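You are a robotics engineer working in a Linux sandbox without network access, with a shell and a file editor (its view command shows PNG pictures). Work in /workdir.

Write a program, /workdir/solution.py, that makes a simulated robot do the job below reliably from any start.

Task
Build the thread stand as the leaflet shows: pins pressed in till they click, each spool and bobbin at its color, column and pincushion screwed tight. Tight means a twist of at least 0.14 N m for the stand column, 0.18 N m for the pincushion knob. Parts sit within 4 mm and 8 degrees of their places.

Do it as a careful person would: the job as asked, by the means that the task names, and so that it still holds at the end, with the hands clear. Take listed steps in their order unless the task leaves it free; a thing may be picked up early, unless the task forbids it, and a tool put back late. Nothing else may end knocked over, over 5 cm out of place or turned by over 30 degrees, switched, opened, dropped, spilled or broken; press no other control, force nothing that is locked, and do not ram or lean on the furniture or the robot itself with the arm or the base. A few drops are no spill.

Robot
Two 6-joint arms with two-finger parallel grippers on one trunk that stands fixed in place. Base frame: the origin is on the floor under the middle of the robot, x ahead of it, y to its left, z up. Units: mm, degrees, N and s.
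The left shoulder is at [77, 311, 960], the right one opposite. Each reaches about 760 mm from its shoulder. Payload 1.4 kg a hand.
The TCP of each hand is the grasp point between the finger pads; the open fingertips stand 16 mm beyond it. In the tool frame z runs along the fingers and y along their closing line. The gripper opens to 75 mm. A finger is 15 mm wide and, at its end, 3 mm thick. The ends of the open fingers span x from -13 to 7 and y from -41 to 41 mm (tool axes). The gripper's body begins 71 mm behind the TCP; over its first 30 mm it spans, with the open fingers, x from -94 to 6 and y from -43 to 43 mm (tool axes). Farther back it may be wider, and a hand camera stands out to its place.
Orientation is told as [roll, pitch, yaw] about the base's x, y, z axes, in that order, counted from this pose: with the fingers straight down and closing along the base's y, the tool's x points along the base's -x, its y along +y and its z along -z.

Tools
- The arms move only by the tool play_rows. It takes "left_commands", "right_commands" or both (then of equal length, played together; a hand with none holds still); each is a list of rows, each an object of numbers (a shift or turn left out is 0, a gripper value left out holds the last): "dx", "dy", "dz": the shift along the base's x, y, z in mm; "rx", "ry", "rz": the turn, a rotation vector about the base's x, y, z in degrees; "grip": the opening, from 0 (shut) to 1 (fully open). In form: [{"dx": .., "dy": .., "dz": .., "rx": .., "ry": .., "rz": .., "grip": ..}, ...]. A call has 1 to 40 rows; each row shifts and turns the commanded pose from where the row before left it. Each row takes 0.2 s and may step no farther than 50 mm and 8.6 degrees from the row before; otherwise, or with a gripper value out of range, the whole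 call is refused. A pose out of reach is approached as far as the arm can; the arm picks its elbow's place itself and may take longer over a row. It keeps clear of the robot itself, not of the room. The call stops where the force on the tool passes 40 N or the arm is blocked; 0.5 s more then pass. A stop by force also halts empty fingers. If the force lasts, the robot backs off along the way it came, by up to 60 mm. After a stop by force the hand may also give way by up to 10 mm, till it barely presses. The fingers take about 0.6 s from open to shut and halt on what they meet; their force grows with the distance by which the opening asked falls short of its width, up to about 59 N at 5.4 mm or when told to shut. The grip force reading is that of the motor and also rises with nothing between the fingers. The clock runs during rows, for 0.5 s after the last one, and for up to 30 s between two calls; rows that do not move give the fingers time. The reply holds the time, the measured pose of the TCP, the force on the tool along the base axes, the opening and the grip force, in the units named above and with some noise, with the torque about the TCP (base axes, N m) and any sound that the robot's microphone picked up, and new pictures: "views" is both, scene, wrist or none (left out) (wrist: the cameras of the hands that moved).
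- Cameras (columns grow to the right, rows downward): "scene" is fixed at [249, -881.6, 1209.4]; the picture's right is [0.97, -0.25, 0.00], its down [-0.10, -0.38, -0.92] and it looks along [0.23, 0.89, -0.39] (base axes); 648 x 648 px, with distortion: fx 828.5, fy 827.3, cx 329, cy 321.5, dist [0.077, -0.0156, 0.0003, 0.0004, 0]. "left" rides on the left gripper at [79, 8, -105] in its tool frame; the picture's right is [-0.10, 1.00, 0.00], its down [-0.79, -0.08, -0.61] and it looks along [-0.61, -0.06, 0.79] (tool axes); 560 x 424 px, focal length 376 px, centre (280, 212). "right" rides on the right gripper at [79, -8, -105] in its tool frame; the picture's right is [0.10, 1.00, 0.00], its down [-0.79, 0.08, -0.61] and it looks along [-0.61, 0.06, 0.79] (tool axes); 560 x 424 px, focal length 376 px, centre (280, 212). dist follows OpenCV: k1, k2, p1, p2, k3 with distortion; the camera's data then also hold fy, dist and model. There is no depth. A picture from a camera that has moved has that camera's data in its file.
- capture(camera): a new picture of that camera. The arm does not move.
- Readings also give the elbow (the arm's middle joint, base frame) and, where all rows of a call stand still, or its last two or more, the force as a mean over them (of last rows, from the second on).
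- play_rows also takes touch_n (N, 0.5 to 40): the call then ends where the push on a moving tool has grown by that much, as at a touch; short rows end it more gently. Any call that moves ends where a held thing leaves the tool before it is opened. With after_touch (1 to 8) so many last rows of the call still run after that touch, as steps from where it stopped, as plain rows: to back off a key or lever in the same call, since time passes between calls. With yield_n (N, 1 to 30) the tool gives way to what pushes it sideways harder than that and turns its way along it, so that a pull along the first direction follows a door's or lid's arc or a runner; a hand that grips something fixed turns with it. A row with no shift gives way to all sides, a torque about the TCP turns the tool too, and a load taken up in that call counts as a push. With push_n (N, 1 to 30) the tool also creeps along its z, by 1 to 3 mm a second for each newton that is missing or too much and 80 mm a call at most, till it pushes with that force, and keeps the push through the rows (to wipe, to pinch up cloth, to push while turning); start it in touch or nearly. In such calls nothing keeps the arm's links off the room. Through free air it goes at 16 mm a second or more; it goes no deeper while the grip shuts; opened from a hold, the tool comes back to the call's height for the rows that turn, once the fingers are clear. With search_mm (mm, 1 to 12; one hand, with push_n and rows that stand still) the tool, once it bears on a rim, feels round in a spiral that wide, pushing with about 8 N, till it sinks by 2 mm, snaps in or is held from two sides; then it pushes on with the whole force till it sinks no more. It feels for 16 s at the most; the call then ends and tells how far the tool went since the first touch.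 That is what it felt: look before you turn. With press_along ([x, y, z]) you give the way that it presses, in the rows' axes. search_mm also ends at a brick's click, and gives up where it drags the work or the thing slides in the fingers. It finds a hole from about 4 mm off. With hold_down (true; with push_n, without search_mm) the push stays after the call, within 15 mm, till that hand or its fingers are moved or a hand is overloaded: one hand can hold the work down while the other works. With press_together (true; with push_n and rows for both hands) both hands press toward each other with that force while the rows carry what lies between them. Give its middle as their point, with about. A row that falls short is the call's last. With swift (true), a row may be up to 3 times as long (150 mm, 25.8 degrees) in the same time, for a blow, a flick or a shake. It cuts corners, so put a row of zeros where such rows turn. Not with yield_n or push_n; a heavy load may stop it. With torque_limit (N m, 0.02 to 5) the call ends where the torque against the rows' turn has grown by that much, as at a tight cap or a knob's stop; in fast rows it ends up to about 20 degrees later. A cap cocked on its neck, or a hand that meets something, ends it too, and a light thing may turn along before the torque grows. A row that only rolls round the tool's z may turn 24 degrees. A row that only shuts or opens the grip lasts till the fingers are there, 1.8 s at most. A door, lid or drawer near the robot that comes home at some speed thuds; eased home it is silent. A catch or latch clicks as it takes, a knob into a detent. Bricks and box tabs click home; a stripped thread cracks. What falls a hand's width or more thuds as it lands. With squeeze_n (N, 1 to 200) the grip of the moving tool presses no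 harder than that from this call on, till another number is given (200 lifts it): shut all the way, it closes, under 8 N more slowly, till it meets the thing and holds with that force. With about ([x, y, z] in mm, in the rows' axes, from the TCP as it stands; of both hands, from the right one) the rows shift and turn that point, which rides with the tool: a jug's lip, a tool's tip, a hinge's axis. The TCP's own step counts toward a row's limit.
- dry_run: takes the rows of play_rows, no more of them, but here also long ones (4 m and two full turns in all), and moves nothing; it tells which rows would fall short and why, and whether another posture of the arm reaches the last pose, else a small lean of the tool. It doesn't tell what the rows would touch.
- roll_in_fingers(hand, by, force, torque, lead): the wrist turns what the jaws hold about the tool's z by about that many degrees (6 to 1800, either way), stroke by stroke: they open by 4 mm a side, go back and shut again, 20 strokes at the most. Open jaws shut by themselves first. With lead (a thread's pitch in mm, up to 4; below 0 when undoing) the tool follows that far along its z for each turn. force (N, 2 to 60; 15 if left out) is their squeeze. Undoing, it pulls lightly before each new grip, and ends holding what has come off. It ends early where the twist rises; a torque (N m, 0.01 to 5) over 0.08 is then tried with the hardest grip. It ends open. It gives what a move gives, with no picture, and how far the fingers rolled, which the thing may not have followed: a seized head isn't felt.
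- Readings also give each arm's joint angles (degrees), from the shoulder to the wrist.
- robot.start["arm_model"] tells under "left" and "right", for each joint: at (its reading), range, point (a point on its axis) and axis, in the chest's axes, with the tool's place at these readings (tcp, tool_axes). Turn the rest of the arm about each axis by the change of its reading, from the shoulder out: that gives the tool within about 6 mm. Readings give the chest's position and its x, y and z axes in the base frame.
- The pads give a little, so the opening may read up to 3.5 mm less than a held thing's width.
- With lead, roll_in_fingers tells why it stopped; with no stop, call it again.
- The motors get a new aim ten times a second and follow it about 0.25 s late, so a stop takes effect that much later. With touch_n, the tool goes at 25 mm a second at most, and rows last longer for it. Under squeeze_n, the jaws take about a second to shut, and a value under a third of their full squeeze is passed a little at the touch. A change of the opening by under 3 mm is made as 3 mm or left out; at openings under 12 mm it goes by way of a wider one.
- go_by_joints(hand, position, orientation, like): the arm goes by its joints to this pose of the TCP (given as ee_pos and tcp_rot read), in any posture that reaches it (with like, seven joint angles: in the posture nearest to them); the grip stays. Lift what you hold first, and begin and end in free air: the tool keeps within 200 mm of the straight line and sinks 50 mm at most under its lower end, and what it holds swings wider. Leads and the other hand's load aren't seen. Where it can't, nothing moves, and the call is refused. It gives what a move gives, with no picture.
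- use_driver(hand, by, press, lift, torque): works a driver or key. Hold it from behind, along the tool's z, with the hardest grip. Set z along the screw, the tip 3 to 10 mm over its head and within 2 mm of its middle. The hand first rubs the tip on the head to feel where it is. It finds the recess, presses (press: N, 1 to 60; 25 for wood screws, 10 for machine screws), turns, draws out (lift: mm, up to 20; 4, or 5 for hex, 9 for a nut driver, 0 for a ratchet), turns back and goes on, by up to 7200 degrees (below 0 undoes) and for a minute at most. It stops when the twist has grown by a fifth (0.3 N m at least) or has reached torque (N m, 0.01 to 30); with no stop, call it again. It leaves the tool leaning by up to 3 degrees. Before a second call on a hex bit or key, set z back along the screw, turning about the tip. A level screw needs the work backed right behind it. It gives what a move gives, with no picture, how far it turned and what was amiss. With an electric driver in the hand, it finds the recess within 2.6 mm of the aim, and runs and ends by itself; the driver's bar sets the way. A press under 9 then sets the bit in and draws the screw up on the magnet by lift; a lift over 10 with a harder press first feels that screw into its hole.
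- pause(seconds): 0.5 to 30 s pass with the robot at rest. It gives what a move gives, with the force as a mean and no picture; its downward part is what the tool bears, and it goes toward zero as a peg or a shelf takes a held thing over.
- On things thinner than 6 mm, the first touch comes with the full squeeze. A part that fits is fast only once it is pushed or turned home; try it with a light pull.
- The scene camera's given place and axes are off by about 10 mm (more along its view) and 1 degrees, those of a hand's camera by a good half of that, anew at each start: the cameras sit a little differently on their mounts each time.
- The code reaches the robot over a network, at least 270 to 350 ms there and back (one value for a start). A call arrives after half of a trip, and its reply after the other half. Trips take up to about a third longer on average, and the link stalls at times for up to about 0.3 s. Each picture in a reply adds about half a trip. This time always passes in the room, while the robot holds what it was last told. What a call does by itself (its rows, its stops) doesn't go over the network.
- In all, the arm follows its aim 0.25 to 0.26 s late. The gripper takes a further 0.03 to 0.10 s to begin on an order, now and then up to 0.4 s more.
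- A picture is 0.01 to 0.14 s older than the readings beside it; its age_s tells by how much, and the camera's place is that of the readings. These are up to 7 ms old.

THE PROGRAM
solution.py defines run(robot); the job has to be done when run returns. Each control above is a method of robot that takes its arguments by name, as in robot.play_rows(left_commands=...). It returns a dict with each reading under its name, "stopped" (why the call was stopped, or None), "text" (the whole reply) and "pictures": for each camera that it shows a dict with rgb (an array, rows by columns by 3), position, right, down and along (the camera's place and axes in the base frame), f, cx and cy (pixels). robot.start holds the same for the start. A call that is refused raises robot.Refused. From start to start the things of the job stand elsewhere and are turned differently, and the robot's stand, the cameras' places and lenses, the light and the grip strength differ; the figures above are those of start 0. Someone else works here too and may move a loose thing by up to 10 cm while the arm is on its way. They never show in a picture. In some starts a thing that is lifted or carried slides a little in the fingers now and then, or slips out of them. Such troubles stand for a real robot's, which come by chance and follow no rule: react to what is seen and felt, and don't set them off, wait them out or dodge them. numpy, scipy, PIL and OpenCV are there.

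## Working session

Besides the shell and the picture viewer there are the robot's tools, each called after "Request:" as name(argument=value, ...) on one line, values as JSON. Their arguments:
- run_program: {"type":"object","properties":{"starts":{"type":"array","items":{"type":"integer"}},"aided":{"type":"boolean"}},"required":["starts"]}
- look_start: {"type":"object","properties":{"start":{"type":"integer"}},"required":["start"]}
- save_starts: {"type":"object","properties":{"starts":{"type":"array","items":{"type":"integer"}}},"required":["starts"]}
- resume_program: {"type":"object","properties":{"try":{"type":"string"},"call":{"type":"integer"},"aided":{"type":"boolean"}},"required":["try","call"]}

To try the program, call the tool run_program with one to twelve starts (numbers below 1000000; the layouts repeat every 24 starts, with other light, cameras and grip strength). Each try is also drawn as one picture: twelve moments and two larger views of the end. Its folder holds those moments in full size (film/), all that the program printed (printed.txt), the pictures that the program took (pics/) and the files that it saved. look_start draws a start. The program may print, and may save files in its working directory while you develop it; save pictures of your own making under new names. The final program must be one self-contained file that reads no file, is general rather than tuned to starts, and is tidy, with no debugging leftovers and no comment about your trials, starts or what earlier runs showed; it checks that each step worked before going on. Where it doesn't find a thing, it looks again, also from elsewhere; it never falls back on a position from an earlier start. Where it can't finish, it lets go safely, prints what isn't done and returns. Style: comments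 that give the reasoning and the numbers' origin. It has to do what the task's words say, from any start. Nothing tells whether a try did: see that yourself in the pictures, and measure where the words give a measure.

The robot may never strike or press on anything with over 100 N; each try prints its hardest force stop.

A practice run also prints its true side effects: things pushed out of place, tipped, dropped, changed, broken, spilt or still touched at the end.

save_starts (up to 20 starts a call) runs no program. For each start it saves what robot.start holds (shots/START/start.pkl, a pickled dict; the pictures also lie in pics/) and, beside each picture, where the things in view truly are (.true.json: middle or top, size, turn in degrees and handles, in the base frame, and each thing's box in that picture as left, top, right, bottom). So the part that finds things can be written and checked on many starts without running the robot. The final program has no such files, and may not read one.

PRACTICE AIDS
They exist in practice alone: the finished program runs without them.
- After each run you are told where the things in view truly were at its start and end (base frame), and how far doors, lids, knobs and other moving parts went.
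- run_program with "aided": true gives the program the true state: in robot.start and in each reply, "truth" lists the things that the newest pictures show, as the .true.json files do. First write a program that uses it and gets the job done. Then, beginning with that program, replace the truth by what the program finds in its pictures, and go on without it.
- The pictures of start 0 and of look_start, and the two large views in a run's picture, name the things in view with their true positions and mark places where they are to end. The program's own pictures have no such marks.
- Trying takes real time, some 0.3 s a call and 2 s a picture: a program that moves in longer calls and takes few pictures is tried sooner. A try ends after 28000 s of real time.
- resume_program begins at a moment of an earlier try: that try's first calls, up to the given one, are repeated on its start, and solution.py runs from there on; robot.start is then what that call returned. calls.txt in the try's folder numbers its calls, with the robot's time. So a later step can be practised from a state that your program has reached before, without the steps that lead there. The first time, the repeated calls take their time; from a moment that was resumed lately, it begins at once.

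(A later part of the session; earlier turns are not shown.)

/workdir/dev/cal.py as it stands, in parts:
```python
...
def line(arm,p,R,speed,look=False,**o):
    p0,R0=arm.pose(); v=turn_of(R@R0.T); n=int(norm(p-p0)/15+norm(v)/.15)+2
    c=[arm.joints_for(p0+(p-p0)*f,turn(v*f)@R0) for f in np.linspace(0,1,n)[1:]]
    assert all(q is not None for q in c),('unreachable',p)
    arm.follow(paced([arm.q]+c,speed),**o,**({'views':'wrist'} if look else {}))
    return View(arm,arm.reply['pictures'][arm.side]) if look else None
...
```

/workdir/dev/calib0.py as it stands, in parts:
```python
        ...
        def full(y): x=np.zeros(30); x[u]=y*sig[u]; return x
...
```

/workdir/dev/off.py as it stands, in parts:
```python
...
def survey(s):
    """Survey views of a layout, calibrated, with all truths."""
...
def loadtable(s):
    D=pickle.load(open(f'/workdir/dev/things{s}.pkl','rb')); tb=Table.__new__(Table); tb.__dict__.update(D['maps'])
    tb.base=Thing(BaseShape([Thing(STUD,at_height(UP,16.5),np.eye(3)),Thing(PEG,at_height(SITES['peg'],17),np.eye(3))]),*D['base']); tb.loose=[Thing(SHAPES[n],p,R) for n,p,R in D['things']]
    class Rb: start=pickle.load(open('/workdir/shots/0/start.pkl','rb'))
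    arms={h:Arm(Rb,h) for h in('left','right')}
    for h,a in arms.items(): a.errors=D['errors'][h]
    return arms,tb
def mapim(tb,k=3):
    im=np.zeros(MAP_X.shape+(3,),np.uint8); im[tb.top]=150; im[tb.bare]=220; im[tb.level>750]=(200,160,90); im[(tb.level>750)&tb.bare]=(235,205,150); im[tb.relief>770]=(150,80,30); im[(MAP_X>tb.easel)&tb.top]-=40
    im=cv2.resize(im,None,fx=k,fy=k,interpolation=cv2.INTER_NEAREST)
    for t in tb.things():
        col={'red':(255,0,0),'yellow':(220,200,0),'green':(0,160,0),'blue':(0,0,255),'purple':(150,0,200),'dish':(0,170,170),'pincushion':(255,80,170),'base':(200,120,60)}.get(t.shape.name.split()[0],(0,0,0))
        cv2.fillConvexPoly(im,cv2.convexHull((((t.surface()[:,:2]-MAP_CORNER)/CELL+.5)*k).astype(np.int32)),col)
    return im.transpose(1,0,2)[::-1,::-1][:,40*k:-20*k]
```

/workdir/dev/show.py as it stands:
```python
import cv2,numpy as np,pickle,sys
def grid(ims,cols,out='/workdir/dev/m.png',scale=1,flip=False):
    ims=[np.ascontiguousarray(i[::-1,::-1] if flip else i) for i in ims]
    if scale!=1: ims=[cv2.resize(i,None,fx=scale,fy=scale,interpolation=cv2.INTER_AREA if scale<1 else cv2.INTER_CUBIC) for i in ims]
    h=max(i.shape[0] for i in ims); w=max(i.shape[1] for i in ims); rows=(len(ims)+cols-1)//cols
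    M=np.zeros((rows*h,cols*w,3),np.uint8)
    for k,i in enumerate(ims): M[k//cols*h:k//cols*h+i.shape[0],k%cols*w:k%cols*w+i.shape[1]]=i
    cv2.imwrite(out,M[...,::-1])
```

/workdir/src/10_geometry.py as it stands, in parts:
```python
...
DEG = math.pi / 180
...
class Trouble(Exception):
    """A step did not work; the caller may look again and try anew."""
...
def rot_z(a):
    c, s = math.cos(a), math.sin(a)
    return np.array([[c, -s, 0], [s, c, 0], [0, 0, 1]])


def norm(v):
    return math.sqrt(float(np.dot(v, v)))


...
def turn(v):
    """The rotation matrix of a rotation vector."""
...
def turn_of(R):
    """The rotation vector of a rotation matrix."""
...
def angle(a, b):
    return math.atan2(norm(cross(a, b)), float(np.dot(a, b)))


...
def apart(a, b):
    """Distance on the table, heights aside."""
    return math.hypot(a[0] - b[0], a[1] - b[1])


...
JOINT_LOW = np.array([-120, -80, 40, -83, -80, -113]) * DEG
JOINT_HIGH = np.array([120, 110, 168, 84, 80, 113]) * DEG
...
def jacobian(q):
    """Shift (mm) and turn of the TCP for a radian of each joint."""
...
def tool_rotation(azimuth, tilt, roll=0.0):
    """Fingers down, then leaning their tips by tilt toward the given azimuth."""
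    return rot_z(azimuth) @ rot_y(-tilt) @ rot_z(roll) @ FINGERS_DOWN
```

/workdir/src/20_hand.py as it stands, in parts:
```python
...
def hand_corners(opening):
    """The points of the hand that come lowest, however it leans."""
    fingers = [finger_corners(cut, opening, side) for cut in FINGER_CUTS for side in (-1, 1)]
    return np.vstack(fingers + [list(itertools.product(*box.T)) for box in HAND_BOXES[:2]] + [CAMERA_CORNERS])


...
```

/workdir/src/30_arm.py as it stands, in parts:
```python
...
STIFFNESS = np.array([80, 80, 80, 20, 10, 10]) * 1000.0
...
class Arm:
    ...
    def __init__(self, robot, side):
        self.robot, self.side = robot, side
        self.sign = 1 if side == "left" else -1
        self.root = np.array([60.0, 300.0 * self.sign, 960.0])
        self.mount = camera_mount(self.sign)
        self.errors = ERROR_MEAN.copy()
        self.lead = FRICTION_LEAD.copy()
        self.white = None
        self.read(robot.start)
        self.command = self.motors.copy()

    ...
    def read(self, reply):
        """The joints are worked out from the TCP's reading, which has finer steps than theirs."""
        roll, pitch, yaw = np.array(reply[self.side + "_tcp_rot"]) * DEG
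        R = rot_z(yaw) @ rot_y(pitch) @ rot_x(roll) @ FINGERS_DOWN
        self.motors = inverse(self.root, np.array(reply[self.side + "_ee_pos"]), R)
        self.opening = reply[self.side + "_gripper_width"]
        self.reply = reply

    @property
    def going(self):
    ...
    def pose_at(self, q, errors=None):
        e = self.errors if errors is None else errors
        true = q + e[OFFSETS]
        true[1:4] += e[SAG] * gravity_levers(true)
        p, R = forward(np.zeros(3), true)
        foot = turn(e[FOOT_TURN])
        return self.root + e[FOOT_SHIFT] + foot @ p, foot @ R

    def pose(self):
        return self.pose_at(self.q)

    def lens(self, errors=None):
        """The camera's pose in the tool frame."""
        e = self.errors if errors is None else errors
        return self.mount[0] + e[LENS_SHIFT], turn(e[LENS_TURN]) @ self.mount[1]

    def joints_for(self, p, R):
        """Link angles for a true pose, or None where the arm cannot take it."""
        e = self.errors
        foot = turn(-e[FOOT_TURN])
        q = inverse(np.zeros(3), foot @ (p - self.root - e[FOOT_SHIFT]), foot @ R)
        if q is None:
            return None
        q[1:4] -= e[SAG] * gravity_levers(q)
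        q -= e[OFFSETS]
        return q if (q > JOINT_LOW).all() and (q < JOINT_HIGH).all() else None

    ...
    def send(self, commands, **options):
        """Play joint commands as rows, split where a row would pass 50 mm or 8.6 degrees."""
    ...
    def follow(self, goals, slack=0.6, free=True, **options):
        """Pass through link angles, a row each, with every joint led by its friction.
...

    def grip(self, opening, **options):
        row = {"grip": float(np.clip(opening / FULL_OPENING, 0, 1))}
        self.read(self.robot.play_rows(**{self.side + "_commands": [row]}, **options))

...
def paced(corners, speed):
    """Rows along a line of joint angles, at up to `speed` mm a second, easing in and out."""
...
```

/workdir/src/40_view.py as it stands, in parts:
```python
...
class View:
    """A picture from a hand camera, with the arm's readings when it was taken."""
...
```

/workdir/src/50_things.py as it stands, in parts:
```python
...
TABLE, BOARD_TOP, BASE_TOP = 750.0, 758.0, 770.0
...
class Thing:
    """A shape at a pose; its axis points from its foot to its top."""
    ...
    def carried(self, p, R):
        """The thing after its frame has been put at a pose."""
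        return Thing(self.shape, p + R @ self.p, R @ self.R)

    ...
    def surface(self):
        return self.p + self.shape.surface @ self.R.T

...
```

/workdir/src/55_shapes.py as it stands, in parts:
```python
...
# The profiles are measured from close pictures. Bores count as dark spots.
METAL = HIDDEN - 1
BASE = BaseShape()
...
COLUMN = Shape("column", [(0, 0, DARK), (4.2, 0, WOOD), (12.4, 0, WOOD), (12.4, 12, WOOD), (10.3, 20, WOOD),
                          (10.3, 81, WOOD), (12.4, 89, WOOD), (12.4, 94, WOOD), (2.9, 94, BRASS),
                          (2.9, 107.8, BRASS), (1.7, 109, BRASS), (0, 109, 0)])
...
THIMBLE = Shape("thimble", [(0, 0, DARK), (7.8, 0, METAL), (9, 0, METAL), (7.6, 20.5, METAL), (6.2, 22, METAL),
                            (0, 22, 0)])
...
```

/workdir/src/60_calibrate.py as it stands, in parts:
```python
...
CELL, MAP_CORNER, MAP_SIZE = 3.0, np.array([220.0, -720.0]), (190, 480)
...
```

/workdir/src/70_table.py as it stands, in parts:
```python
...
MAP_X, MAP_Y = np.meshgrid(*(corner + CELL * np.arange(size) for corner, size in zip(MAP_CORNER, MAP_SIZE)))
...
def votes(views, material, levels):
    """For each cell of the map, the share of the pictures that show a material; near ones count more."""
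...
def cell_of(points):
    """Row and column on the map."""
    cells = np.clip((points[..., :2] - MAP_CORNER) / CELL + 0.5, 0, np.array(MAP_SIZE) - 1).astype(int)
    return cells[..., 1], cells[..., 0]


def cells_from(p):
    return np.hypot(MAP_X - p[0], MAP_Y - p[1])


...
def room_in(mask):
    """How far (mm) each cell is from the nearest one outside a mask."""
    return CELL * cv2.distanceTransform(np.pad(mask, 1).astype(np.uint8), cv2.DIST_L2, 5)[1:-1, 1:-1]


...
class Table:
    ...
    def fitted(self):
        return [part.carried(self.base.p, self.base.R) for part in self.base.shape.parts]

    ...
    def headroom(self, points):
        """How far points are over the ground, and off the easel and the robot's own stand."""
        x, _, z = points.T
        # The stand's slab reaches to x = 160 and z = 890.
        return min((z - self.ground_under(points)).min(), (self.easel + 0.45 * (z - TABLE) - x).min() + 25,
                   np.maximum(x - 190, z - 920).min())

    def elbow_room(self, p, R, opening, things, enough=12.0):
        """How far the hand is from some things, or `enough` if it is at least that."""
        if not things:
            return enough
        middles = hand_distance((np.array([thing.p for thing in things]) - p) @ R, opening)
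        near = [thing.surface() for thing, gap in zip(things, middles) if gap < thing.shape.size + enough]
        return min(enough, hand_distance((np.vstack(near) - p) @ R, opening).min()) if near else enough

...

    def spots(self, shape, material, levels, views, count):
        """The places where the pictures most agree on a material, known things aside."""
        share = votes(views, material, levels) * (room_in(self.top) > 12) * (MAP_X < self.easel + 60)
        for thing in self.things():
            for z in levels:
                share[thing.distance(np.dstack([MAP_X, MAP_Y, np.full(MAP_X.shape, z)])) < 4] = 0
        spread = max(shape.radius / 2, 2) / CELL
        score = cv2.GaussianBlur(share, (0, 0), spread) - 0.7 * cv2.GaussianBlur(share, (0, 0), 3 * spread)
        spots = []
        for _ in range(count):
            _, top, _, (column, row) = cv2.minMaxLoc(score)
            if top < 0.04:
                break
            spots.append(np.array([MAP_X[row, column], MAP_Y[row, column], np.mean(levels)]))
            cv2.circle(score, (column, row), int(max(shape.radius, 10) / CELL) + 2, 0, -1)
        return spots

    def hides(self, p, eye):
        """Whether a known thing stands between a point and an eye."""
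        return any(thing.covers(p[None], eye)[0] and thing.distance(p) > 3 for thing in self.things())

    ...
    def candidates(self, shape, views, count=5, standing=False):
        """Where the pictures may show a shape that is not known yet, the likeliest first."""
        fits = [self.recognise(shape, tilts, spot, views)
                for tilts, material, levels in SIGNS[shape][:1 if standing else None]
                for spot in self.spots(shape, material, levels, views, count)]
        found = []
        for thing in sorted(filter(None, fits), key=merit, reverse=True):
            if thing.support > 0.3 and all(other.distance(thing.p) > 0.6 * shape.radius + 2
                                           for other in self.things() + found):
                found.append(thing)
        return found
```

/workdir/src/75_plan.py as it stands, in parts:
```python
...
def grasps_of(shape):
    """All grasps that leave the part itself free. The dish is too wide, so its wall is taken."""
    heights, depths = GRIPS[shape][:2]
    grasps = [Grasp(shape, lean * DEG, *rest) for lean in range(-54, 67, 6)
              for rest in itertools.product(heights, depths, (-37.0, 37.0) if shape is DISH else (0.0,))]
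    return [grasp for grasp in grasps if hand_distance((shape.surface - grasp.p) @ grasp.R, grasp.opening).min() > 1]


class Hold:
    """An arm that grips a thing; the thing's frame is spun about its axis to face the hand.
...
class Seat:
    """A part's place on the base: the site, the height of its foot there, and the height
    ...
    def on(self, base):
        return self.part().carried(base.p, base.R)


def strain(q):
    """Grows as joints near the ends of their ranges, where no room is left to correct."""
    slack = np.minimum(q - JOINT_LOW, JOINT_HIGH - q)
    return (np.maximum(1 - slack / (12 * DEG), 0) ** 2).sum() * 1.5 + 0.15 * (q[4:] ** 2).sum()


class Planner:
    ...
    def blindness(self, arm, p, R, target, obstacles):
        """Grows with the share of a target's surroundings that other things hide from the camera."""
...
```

```bash
cd /workdir && python - <<'E'
s=open('src/70_table.py').read()
a=s.index("    def spots(self"); b=s.index("    def hides(")
s=s[:a]+'''    def spots(self, size, material, levels, views, count):
        """Where the pictures agree on a blob of a material, known things aside.

        Blobs count by their flatter curvature, so that edges do not; those far from the boards count less.
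        """
        share = votes(views, material, levels)
        for thing in self.things():
            for z in levels:
                share[thing.distance(np.dstack([MAP_X, MAP_Y, np.full(MAP_X.shape, z)])) < 4] = 0
        spread = max(0.6 * size, 3) / CELL
        share = cv2.GaussianBlur(share, (0, 0), spread)
        xx, yy, xy = (cv2.Sobel(share, -1, *order) / 4 for order in ((2, 0), (0, 2), (1, 1)))
        score = -spread ** 2 * ((xx + yy) / 2 + np.hypot((xx - yy) / 2, xy)) * self.top
        score /= 1 + (room_in(self.level == TABLE) / 150) ** 2
        spots = []
        while len(spots) < count and score.max() > 0.008:
            cell = np.unravel_index(score.argmax(), score.shape)
            spots.append(np.array([MAP_X[cell], MAP_Y[cell], np.mean(levels)]))
            score[cells_from(spots[-1]) < max(size, 10) + 6] = 0
        return spots

'''+s[b:]
s=s.replace("for spot in self.spots(shape, material, levels, views, count)]","for spot in self.spots(shape.size if tilts == (90,) else shape.radius, material, levels, views, count)]")
open('src/70_table.py','w').write(s)
s=open('src/55_shapes.py').read()
s=s.replace("METAL = HIDDEN - 1","METAL = GREY_SPOT | DARK")
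open('src/55_shapes.py','w').write(s)

s=open('src/30_arm.py').read()
s=s.replace("        self.white = None\n","        self.white, self.heard = None, []\n")
s=s.replace("        self.reply = reply\n","        self.reply = reply\n        self.heard.append(str(reply.get(\"heard\")))\n")
s=s.replace('''    def grip(self, opening, **options):''','''    def line(self, p, R, speed, **options):
        """Go straight to a pose."""
        here, turned = self.pose()
        swung = turn_of(R @ turned.T)
        shares = np.linspace(0, 1, int(norm(p - here) / 15 + norm(swung) / 0.15) + 2)[1:]
        goals = [self.joints_for(here + (p - here) * s, turn(swung * s) @ turned, spare=4 * DEG) for s in shares]
        if any(goal is None for goal in goals):
            raise Trouble(f"the {self.side} arm cannot go straight there")
        self.follow(paced([self.q] + goals, speed), **options)

    def press_lead(self, q, force):
        """How far the command has to lead for the hand to press with a force."""
        return jacobian(q)[:3].T @ force / STIFFNESS

    def view(self):
        """The picture that came with the last reply, or else a new one."""
        if self.side not in self.reply["pictures"]:
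            self.send([self.command], views="wrist")
        return View(self, self.reply["pictures"][self.side])

    def grip(self, opening, **options):''')
s=s.replace('''    def joints_for(self, p, R):
        """Link angles for a true pose, or None where the arm cannot take it."""''','''    def joints_for(self, p, R, spare=0.0):
        """Link angles for a true pose, or None if they pass the planning range by more than `spare`."""''')
s=s.replace("(q > JOINT_LOW).all() and (q < JOINT_HIGH).all()","(q > JOINT_LOW - spare).all() and (q < JOINT_HIGH + spare).all()")
open('src/30_arm.py','w').write(s)
E
cat >> src/75_plan.py <<'E'

    def stroke(self, arm, thing):
        """The hold that begins an arm's longest clockwise turn of an upright thing, and that angle."""
        obstacles, best = self.obstacles(thing), (-np.inf, None, 0.0)
        outward = math.atan2(*(thing.p - arm.root)[1::-1])
        step = 6 * DEG
        for grasp in grasps_of(thing.shape):
            if not 5 * DEG < grasp.lean < 50 * DEG:
                continue
            run = []
            for spin in outward + np.arange(-20, 21) * step:
                spun = Thing(thing.shape, thing.p, rot_z(spin))
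                cost = self.cost(arm, grasp, spun, 12, obstacles)
                run = [] if cost is None or cost > 2.2 else run + [cost]
                # A steep hand turns the part with its roll joint, which keeps the axis steadiest.
                sweep = min(len(run) - 1, 22) * step
                worth = sweep - 0.8 * grasp.lean - 0.3 * grasp.cost - 0.2 * np.mean(run[-23:] or [0])
                if sweep > 0 and worth > best[0] and self.cost(arm, grasp, spun, 45, obstacles) is not None:
                    best = (worth, Hold(arm, grasp, spun, 45, -worth), sweep)
        return best[1:]

    def nearer_base(self):
        """The handiest place to which the base can slide straight over bare table."""
        table, base = self.table, self.table.base
        room = room_in(table.relief == TABLE)
        for thing in table.loose:
            room = np.minimum(room, cells_from(thing.p) - thing.shape.size)
        # Both arms work best at about 430 mm; a part 30 mm off the rim leaves room for fingers.
        cost = (sum(np.maximum(cells_from(arm.root) - 430, 0) ** 2 for arm in self.arms) / 2) ** 0.5
        cost += 0.1 * cells_from(base.p) + np.maximum(BASE.radius + 30 - room, 0)
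        cost[(room_in(table.top) < BASE.radius + 12) | (room < BASE.radius + 5)] = np.inf
        for index in np.argsort(cost, axis=None)[:4000:3]:
            place = np.array([MAP_X.flat[index], MAP_Y.flat[index], base.p[2]])
            way = np.linspace(base.p, place, 30)
            if cost.flat[index] < np.inf and room[cell_of(way)].min() > min(BASE.radius + 4, room[cell_of(base.p)] - 1):
                return place
        return base.p

    # -- Ways through the air

    def leeway(self, arm, q, opening, held=None):
        """How far the hand and what it holds are from everything, up to 25 mm."""
        p, R = arm.pose_at(q)
        things = self.table.fitted() + self.table.loose
        room = min(self.table.headroom(p + hand_corners(round(opening)) @ R.T),
                   self.table.elbow_room(p, R, opening, things, 25))
        if held is not None:
            held = held.carried(p, R)
            points = held.surface()[::3]
            room = min([room, self.table.headroom(points)]
                       + [thing.distance(points).min() for thing in things
                          if norm(thing.p - held.p) < thing.shape.size + held.shape.size + 25])
        return room

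    def way(self, arm, goal, held=None):
        """A line of joint angles to a goal, raised at the shoulder as far as it takes to pass over things."""
        start, best = arm.q, (-np.inf, None)
        ends = [(arm.pose_at(q)[0], self.leeway(arm, q, arm.opening, held)) for q in (start, goal)]
        for lifts in sorted(itertools.product((0, 3, 7, 12, 20, 30), repeat=2), key=sum):
            corners = np.array([start, start, goal, goal])
            corners[1:3, 1] = np.maximum(corners[1:3, 1] - np.array(lifts) * DEG, JOINT_LOW[1])
            # A curve like the one that the lagging arm makes of these corners.
            s = np.linspace(0, 1, int(abs(np.diff(corners, axis=0)).max(1).sum() / (2 * DEG)) + 4)[:, None]
            curve = np.hstack([(1 - s) ** 3, 3 * s * (1 - s) ** 2, 3 * s * s * (1 - s), s ** 3]) @ corners
            slack = np.inf
            for q in curve[1:-1]:
                # Near its ends the way is as tight as they are.
                need = min([22] + [room - 2 + 0.2 * norm(arm.pose_at(q)[0] - p) for p, room in ends])
                slack = min(slack, self.leeway(arm, q, arm.opening, held) - need)
                if slack < best[0]:
                    break
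            if slack >= 0:
                return curve
            if slack > best[0]:
                best = (slack, curve)
        if best[0] < -12:
            raise Trouble(f"the {arm.side} arm finds no free way")
        return best[1]

    def viewpoints(self, arm, target, distances, tilts=(-12, 0, 15, 30, 45), rolls=(0,)):
        """(joint angles, eye) of postures that have a clear sight of a target."""
        outward = math.atan2(*(target - arm.root)[1::-1])
        # The fingers leave the picture free between 8 and 31 degrees from the tool's z.
        ray = np.array([-math.sin(21 * DEG), 0, math.cos(21 * DEG)])
        found = []
        for azimuth, tilt, roll in itertools.product(np.arange(-75, 76, 15) * DEG, tilts, rolls):
            R = tool_rotation(outward + azimuth, tilt * DEG, roll * DEG)
            for distance in distances:
                eye = target - R @ ray * distance
                q = arm.joints_for(eye - R @ arm.lens()[0], R)
                if q is not None and self.leeway(arm, q, arm.opening) > 22:
                    found.append((q, eye))
                    break
        return found

    def viewpoint(self, arm, target, earlier=(), nearest=165):
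        """Joint angles for a near, free look at a target, from another side than earlier views."""
        def cost(option):
            q, eye = option
            sides = [angle(eye - target, view.eye - target) for view in earlier]
            return (norm(eye - target) / 60 + strain(q) + 0.4 * norm(q - arm.q)
                    + 4 * max(0, 1 - min(sides, default=1) / (45 * DEG))
                    + 2 * self.blindness(arm, *arm.pose_at(q), target, self.table.things()))

        options = self.viewpoints(arm, target, nearest + np.array([0, 30, 70, 120, 190, 270]))
        if not options:
            raise Trouble(f"the {arm.side} arm cannot look there")
        return min(options, key=cost)[0]
E
cat > dev/d6.py <<'E'
from off import *
ims=[]
for s in eval(sys.argv[1]):
    arms,tb=loadtable(s); P=Planner(list(arms.values()),tb); t0=time.time(); p0=tb.base.p.copy()
    tb.loose=[t for t in tb.loose if t.shape is not THIMBLE or tb.level[cell_of(t.p)]>750]
    tb.base.p=P.nearer_base(); o=[]
    for a in arms.values():
        h,sw=P.stroke(a,Seat(COLUMN,np.zeros(3),770,783).on(tb.base)); o.append('%s r%.0f '%(a.side,apart(a.root,tb.base.p))+('-' if h is None else 'lean %.0f sweep %.0f'%(h.grasp.lean/DEG,sw/DEG)))
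    print(s,p0[:2].astype(int),tb.base.p[:2].astype(int),o,'%.1fs'%(time.time()-t0)); ims.append(mapim(tb,1))
grid(ims,4)
E
cd dev && (python d3.py 'LAYOUTS[::2]' > a.txt & python d3.py 'LAYOUTS[1::2]' > b.txt; wait; sort -n a.txt b.txt | sed 's/thimble e\[[^]]*\]/T/'| cut -c1-200; python d6.py LAYOUTS)
```

```text
0 17s min 0.34 pin ?thimble [ 347. -715.  757.] t90 s0.57 rank [1]; close thimble 18/15
1 19s min 0.36 pin ?thimble [ 287. -367.  759.] t110 s0.72 rank [5]; close thimble 18/15
2 18s min 0.48 yellow spool 
3 18s min 0.46 thimble close thimble 16/12
4 18s min 0.40 pin ?pincushion [ 309. -540.  770.] t75 s0.54 rank []
5 16s min 0.33 pin pin e[15.  3. -5.] tilt 0/0 s0.35; pin e[-19.  -5.  -0.] tilt 1/0 s0.33; ?thimble [ 289. -236.  759.] t90 s0.47 rank []; close thimble 16/11
6 16s min 0.45 pin MISS pin 4
7 16s min 0.42 thimble close thimble 18/17
8 14s min 0.50 blue spool ?pincushion [ 318. -497.  769.] t87 s0.71 rank []; ?thimble [ 237. -297.  757.] t103 s0.61 rank [2]; close thimble 19/17
9 16s min 0.38 pin MISS pin 3
10 14s min 0.48 yellow spool close thimble 32/19
11 15s min 0.45 thimble close thimble 12/12
12 14s min 0.34 pin pin e[-20.  -2.   2.] tilt 0/0 s0.34; ?thimble [ 298. -611.  758.] t88 s0.58 rank [3]; close thimble 21/15
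13 14s min 0.44 yellow spool ?thimble [ 279. -645.  760.] t147 s0.50 rank []; close thimble 16/14
14 15s min 0.44 pin MISS pin 4; close thimble 38/29
15 14s min 0.37 pin MISS pin 4; ?thimble [247. 293. 762.] t175 s0.48 rank []; close thimble 15/13
16 18s min 0.52 yellow spool MISS pin 4; close thimble 28/17
17 19s min 0.45 yellow spool close thimble 20/15
19 19s min 0.38 pin MISS pin 4
20 19s min 0.36 pin ?thimble [236.  21. 758.] t88 s0.50 rank [2]
21 20s min 0.48 red spool ?thimble [ 231. -283.  757.] t85 s0.56 rank [1]
22 19s min 0.41 pin close thimble 25/17
23 21s min 0.54 red spool ?thimble [214. 348. 760.] t164 s0.59 rank [2]; close thimble 17/15
0 [519  34] [367   0] ['left r429 lean 6 sweep 132', 'right r429 lean 6 sweep 132'] 0.5s
1 [501  66] [343  21] ['left r397 lean 6 sweep 132', 'right r428 lean 6 sweep 132'] 0.5s
2 [507 113] [328  90] ['left r340 lean 6 sweep 132', 'right r473 lean 6 sweep 132'] 0.5s
3 [537   9] [361   6] ['left r421 lean 6 sweep 132', 'right r429 lean 6 sweep 132'] 0.5s
4 [493 -32] [349 -18] ['left r430 lean 6 sweep 132', 'right r404 lean 6 sweep 132'] 0.5s
5 [624   2] [367   0] ['left r429 lean 6 sweep 132', 'right r429 lean 6 sweep 132'] 0.5s
6 [544  78] [328  39] ['left r374 lean 6 sweep 132', 'right r432 lean 6 sweep 132'] 0.4s
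7 [563  61] [328  39] ['left r374 lean 6 sweep 132', 'right r432 lean 6 sweep 132'] 0.4s
8 [528   0] [355  12] ['left r412 lean 6 sweep 132', 'right r429 lean 6 sweep 132'] 0.6s
9 [577 -53] [361  -6] ['left r429 lean 6 sweep 132', 'right r421 lean 6 sweep 132'] 0.5s
10 [513 105] [322  63] ['left r353 lean 6 sweep 132', 'right r448 lean 6 sweep 132'] 0.4s
11 [496  57] [328  39] ['left r374 lean 6 sweep 132', 'right r432 lean 6 sweep 132'] 0.5s
12 [594 144] [316  75] ['left r341 lean 6 sweep 132', 'right r454 lean 6 sweep 132'] 0.4s
13 [431 111] [325  57] ['left r360 lean 6 sweep 132', 'right r445 lean 6 sweep 132'] 0.4s
14 [533 139] [319  90] ['left r333 lean 6 sweep 132', 'right r468 lean 6 sweep 132'] 0.4s
15 [627 -30] [367   0] ['left r429 lean 6 sweep 132', 'right r429 lean 6 sweep 132'] 0.5s
16 [509  40] [328  60] ['left r360 lean 6 sweep 132', 'right r449 lean 6 sweep 132'] 0.5s
17 [516  16] [367   0] ['left r429 lean 6 sweep 132', 'right r429 lean 6 sweep 132'] 0.5s
19 [467  69] [328  51] ['left r366 lean 6 sweep 132', 'right r442 lean 6 sweep 132'] 0.4s
20 [493 111] [313  69] ['left r343 lean 6 sweep 132', 'right r447 lean 6 sweep 132'] 0.4s
21 [498  -9] [367   0] ['left r429 lean 6 sweep 132', 'right r429 lean 6 sweep 132'] 0.5s
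22 [523 118] [316  45] ['left r361 lean 6 sweep 132', 'right r430 lean 6 sweep 132'] 0.4s
23 [510  48] [331  36] ['left r378 lean 6 sweep 132', 'right r432 lean 6 sweep 132'] 0.5s
```

```bash
cd /workdir/dev && cat > d7.py <<'E'
from off import *
ims=[]
for s in eval(sys.argv[1]):
    arms,views,base,T=survey(s); v=votes(views,PALE,(TABLE,)); tb=loadtable(s)[1]
    im=np.dstack([v*255]*3).astype(np.uint8); e=cv2.morphologyEx(tb.top.astype(np.uint8),cv2.MORPH_GRADIENT,np.ones((2,2),np.uint8))>0; im[e]=(255,0,0); im[(v>.8)&~e]=(120,220,120)
    ims.append(im.transpose(1,0,2)[::-1,::-1]); print(s,MAP_X[tb.top].min(),end='; ')
grid(ims,3,scale=1)
E
python d7.py '[0,1,5,15,22,6,9,3,12]'
```

```text
0 220.0; 1 220.0; 5 220.0; 15 220.0; 22 220.0; 6 220.0; 9 220.0; 3 220.0; 12 220.0; 
```

View /workdir/dev/m.png

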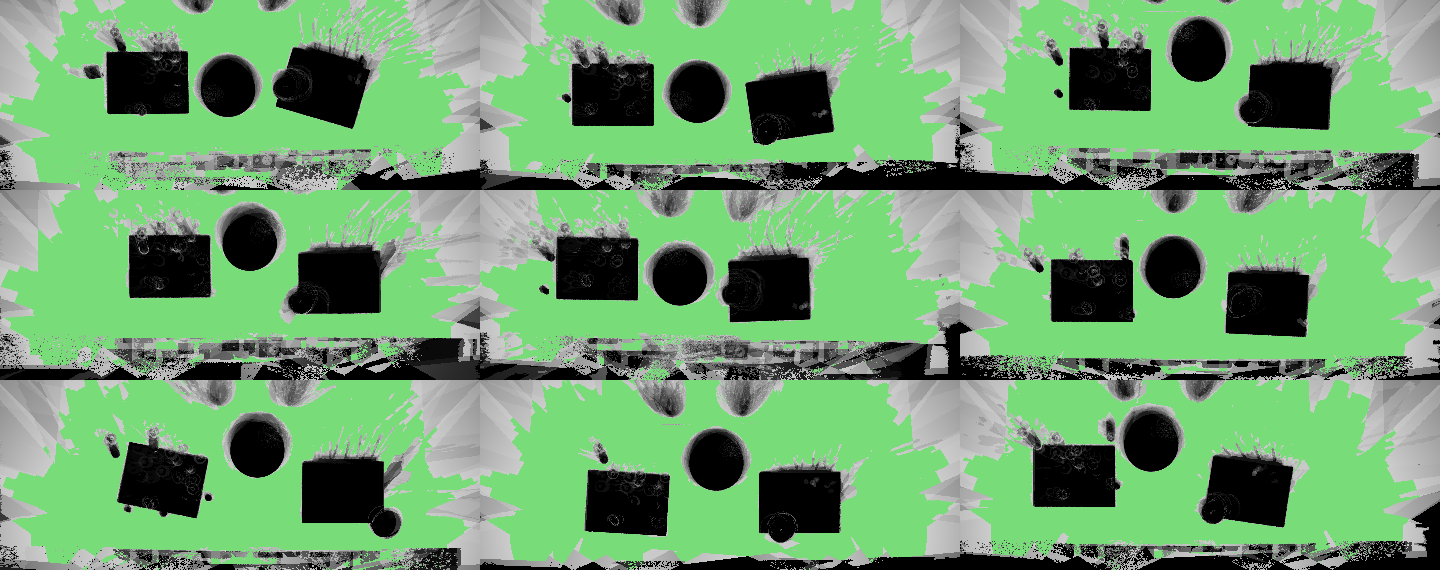

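```bash
cd /workdir && ls -la src dev && wc -l src/*
```

```text
dev:
total 40688
drwxr-xr-x 3 agent agent    4096 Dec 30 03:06 .
drwxr-xr-x 8 agent agent    4096 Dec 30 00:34 ..
-rw-r--r-- 1 agent agent  135113 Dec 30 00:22 005_start0.pkl
-rw-r--r-- 1 agent agent  135041 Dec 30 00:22 005_start1.pkl
drwxr-xr-x 2 agent agent    4096 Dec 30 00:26 __pycache__
-rw-r--r-- 1 agent agent     850 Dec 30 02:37 a.txt
-rw-r--r-- 1 agent agent    1614 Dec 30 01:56 a1.py
-rw-r--r-- 1 agent agent    2773 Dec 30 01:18 a2.py
-rw-r--r-- 1 agent agent    1356 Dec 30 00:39 alltruth.py
-rw-r--r-- 1 agent agent     759 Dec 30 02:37 b.txt
-rw-r--r-- 1 agent agent    4404 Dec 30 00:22 basefit0.py
-rw-r--r-- 1 agent agent     299 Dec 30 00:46 build.py
-rw-r--r-- 1 agent agent    4044 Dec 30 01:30 cal.py
-rw-r--r-- 1 agent agent    2488 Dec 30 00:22 calib0.py
-rw-r--r-- 1 agent agent    1432 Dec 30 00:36 col.py
-rw-r--r-- 1 agent agent     960 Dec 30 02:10 d1.py
-rw-r--r-- 1 agent agent     385 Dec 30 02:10 d2.py
-rw-r--r-- 1 agent agent    1775 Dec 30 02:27 d3.py
-rw-r--r-- 1 agent agent     235 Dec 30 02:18 d4.py
-rw-r--r-- 1 agent agent    1637 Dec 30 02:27 d5.py
-rw-r--r-- 1 agent agent     626 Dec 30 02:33 d6.py
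-rw-r--r-- 1 agent agent     422 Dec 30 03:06 d7.py
-rw-r--r-- 1 agent agent    2346 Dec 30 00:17 h.py
-rw-r--r-- 1 agent agent    1433 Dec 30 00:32 intr.py
-rw-r--r-- 1 agent agent    3277 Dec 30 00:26 k2.py
-rw-r--r-- 1 agent agent    1733 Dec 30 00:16 kin.py
-rw-r--r-- 1 agent agent     363 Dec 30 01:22 lc.py
-rw-r--r-- 1 agent agent     514 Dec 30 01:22 lv.py
-rw-r--r-- 1 agent agent  537290 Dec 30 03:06 m.png
-rw-r--r-- 1 agent agent 2812348 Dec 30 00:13 m2.png
-rw-r--r-- 1 agent agent     593 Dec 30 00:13 mont.py
-rw-r--r-- 1 agent agent    4587 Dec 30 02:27 off.py
-rw-r--r-- 1 agent agent     837 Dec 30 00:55 p1.py
-rw-r--r-- 1 agent agent     511 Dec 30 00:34 rec.py
-rw-r--r-- 1 agent agent     574 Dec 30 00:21 show.py
-rw-r--r-- 1 agent agent     637 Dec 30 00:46 t1.py
-rw-r--r-- 1 agent agent    1718 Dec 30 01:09 t2.py
-rw-r--r-- 1 agent agent    1634 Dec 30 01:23 tail.py
-rw-r--r-- 1 agent agent 1645999 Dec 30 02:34 things0.pkl
-rw-r--r-- 1 agent agent 1645999 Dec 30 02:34 things1.pkl
-rw-r--r-- 1 agent agent 1645999 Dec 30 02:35 things10.pkl
-rw-r--r-- 1 agent agent 1645999 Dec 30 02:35 things11.pkl
-rw-r--r-- 1 agent agent 1645999 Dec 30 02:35 things12.pkl
-rw-r--r-- 1 agent agent 1645999 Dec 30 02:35 things13.pkl
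-rw-r--r-- 1 agent agent 1645837 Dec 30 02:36 things14.pkl
-rw-r--r-- 1 agent agent 1645837 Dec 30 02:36 things15.pkl
-rw-r--r-- 1 agent agent 1645837 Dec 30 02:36 things16.pkl
-rw-r--r-- 1 agent agent 1645999 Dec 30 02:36 things17.pkl
-rw-r--r-- 1 agent agent 1645837 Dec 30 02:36 things19.pkl
-rw-r--r-- 1 agent agent 1645999 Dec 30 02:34 things2.pkl
-rw-r--r-- 1 agent agent 1645999 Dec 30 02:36 things20.pkl
-rw-r--r-- 1 agent agent 1645999 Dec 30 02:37 things21.pkl
-rw-r--r-- 1 agent agent 1645999 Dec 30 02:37 things22.pkl
-rw-r--r-- 1 agent agent 1645999 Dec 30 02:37 things23.pkl
-rw-r--r-- 1 agent agent 1645999 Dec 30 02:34 things3.pkl
-rw-r--r-- 1 agent agent 1645999 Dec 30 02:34 things4.pkl
-rw-r--r-- 1 agent agent 1645999 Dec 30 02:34 things5.pkl
-rw-r--r-- 1 agent agent 1645837 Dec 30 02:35 things6.pkl
-rw-r--r-- 1 agent agent 1645999 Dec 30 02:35 things7.pkl
-rw-r--r-- 1 agent agent 1645999 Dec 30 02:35 things8.pkl
-rw-r--r-- 1 agent agent 1645675 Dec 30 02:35 things9.pkl
-rw-r--r-- 1 agent agent     496 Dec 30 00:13 truths.py
-rw-r--r-- 1 agent agent     443 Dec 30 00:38 v.py
-rw-r--r-- 1 agent agent     820 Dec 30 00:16 ws.py
-rw-r--r-- 1 agent agent    2760 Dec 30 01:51 x1.py
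-rw-r--r-- 1 agent agent    1664 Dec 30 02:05 x2.py

src:
total 104
drwxr-xr-x 2 agent agent  4096 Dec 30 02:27 .
drwxr-xr-x 8 agent agent  4096 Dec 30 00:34 ..
-rw-r--r-- 1 agent agent  5466 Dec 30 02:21 10_geometry.py
-rw-r--r-- 1 agent agent  2941 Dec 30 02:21 20_hand.py
-rw-r--r-- 1 agent agent 10830 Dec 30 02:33 30_arm.py
-rw-r--r-- 1 agent agent  9006 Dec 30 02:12 40_view.py
-rw-r--r-- 1 agent agent 13140 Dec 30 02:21 50_things.py
-rw-r--r-- 1 agent agent  2059 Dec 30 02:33 55_shapes.py
-rw-r--r-- 1 agent agent  5988 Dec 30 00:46 60_calibrate.py
-rw-r--r-- 1 agent agent 10237 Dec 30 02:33 70_table.py
-rw-r--r-- 1 agent agent 17007 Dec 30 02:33 75_plan.py
  161 src/10_geometry.py
   56 src/20_hand.py
  222 src/30_arm.py
  161 src/40_view.py
  239 src/50_things.py
   31 src/55_shapes.py
  120 src/60_calibrate.py
  194 src/70_table.py
  322 src/75_plan.py
 1506 total
```

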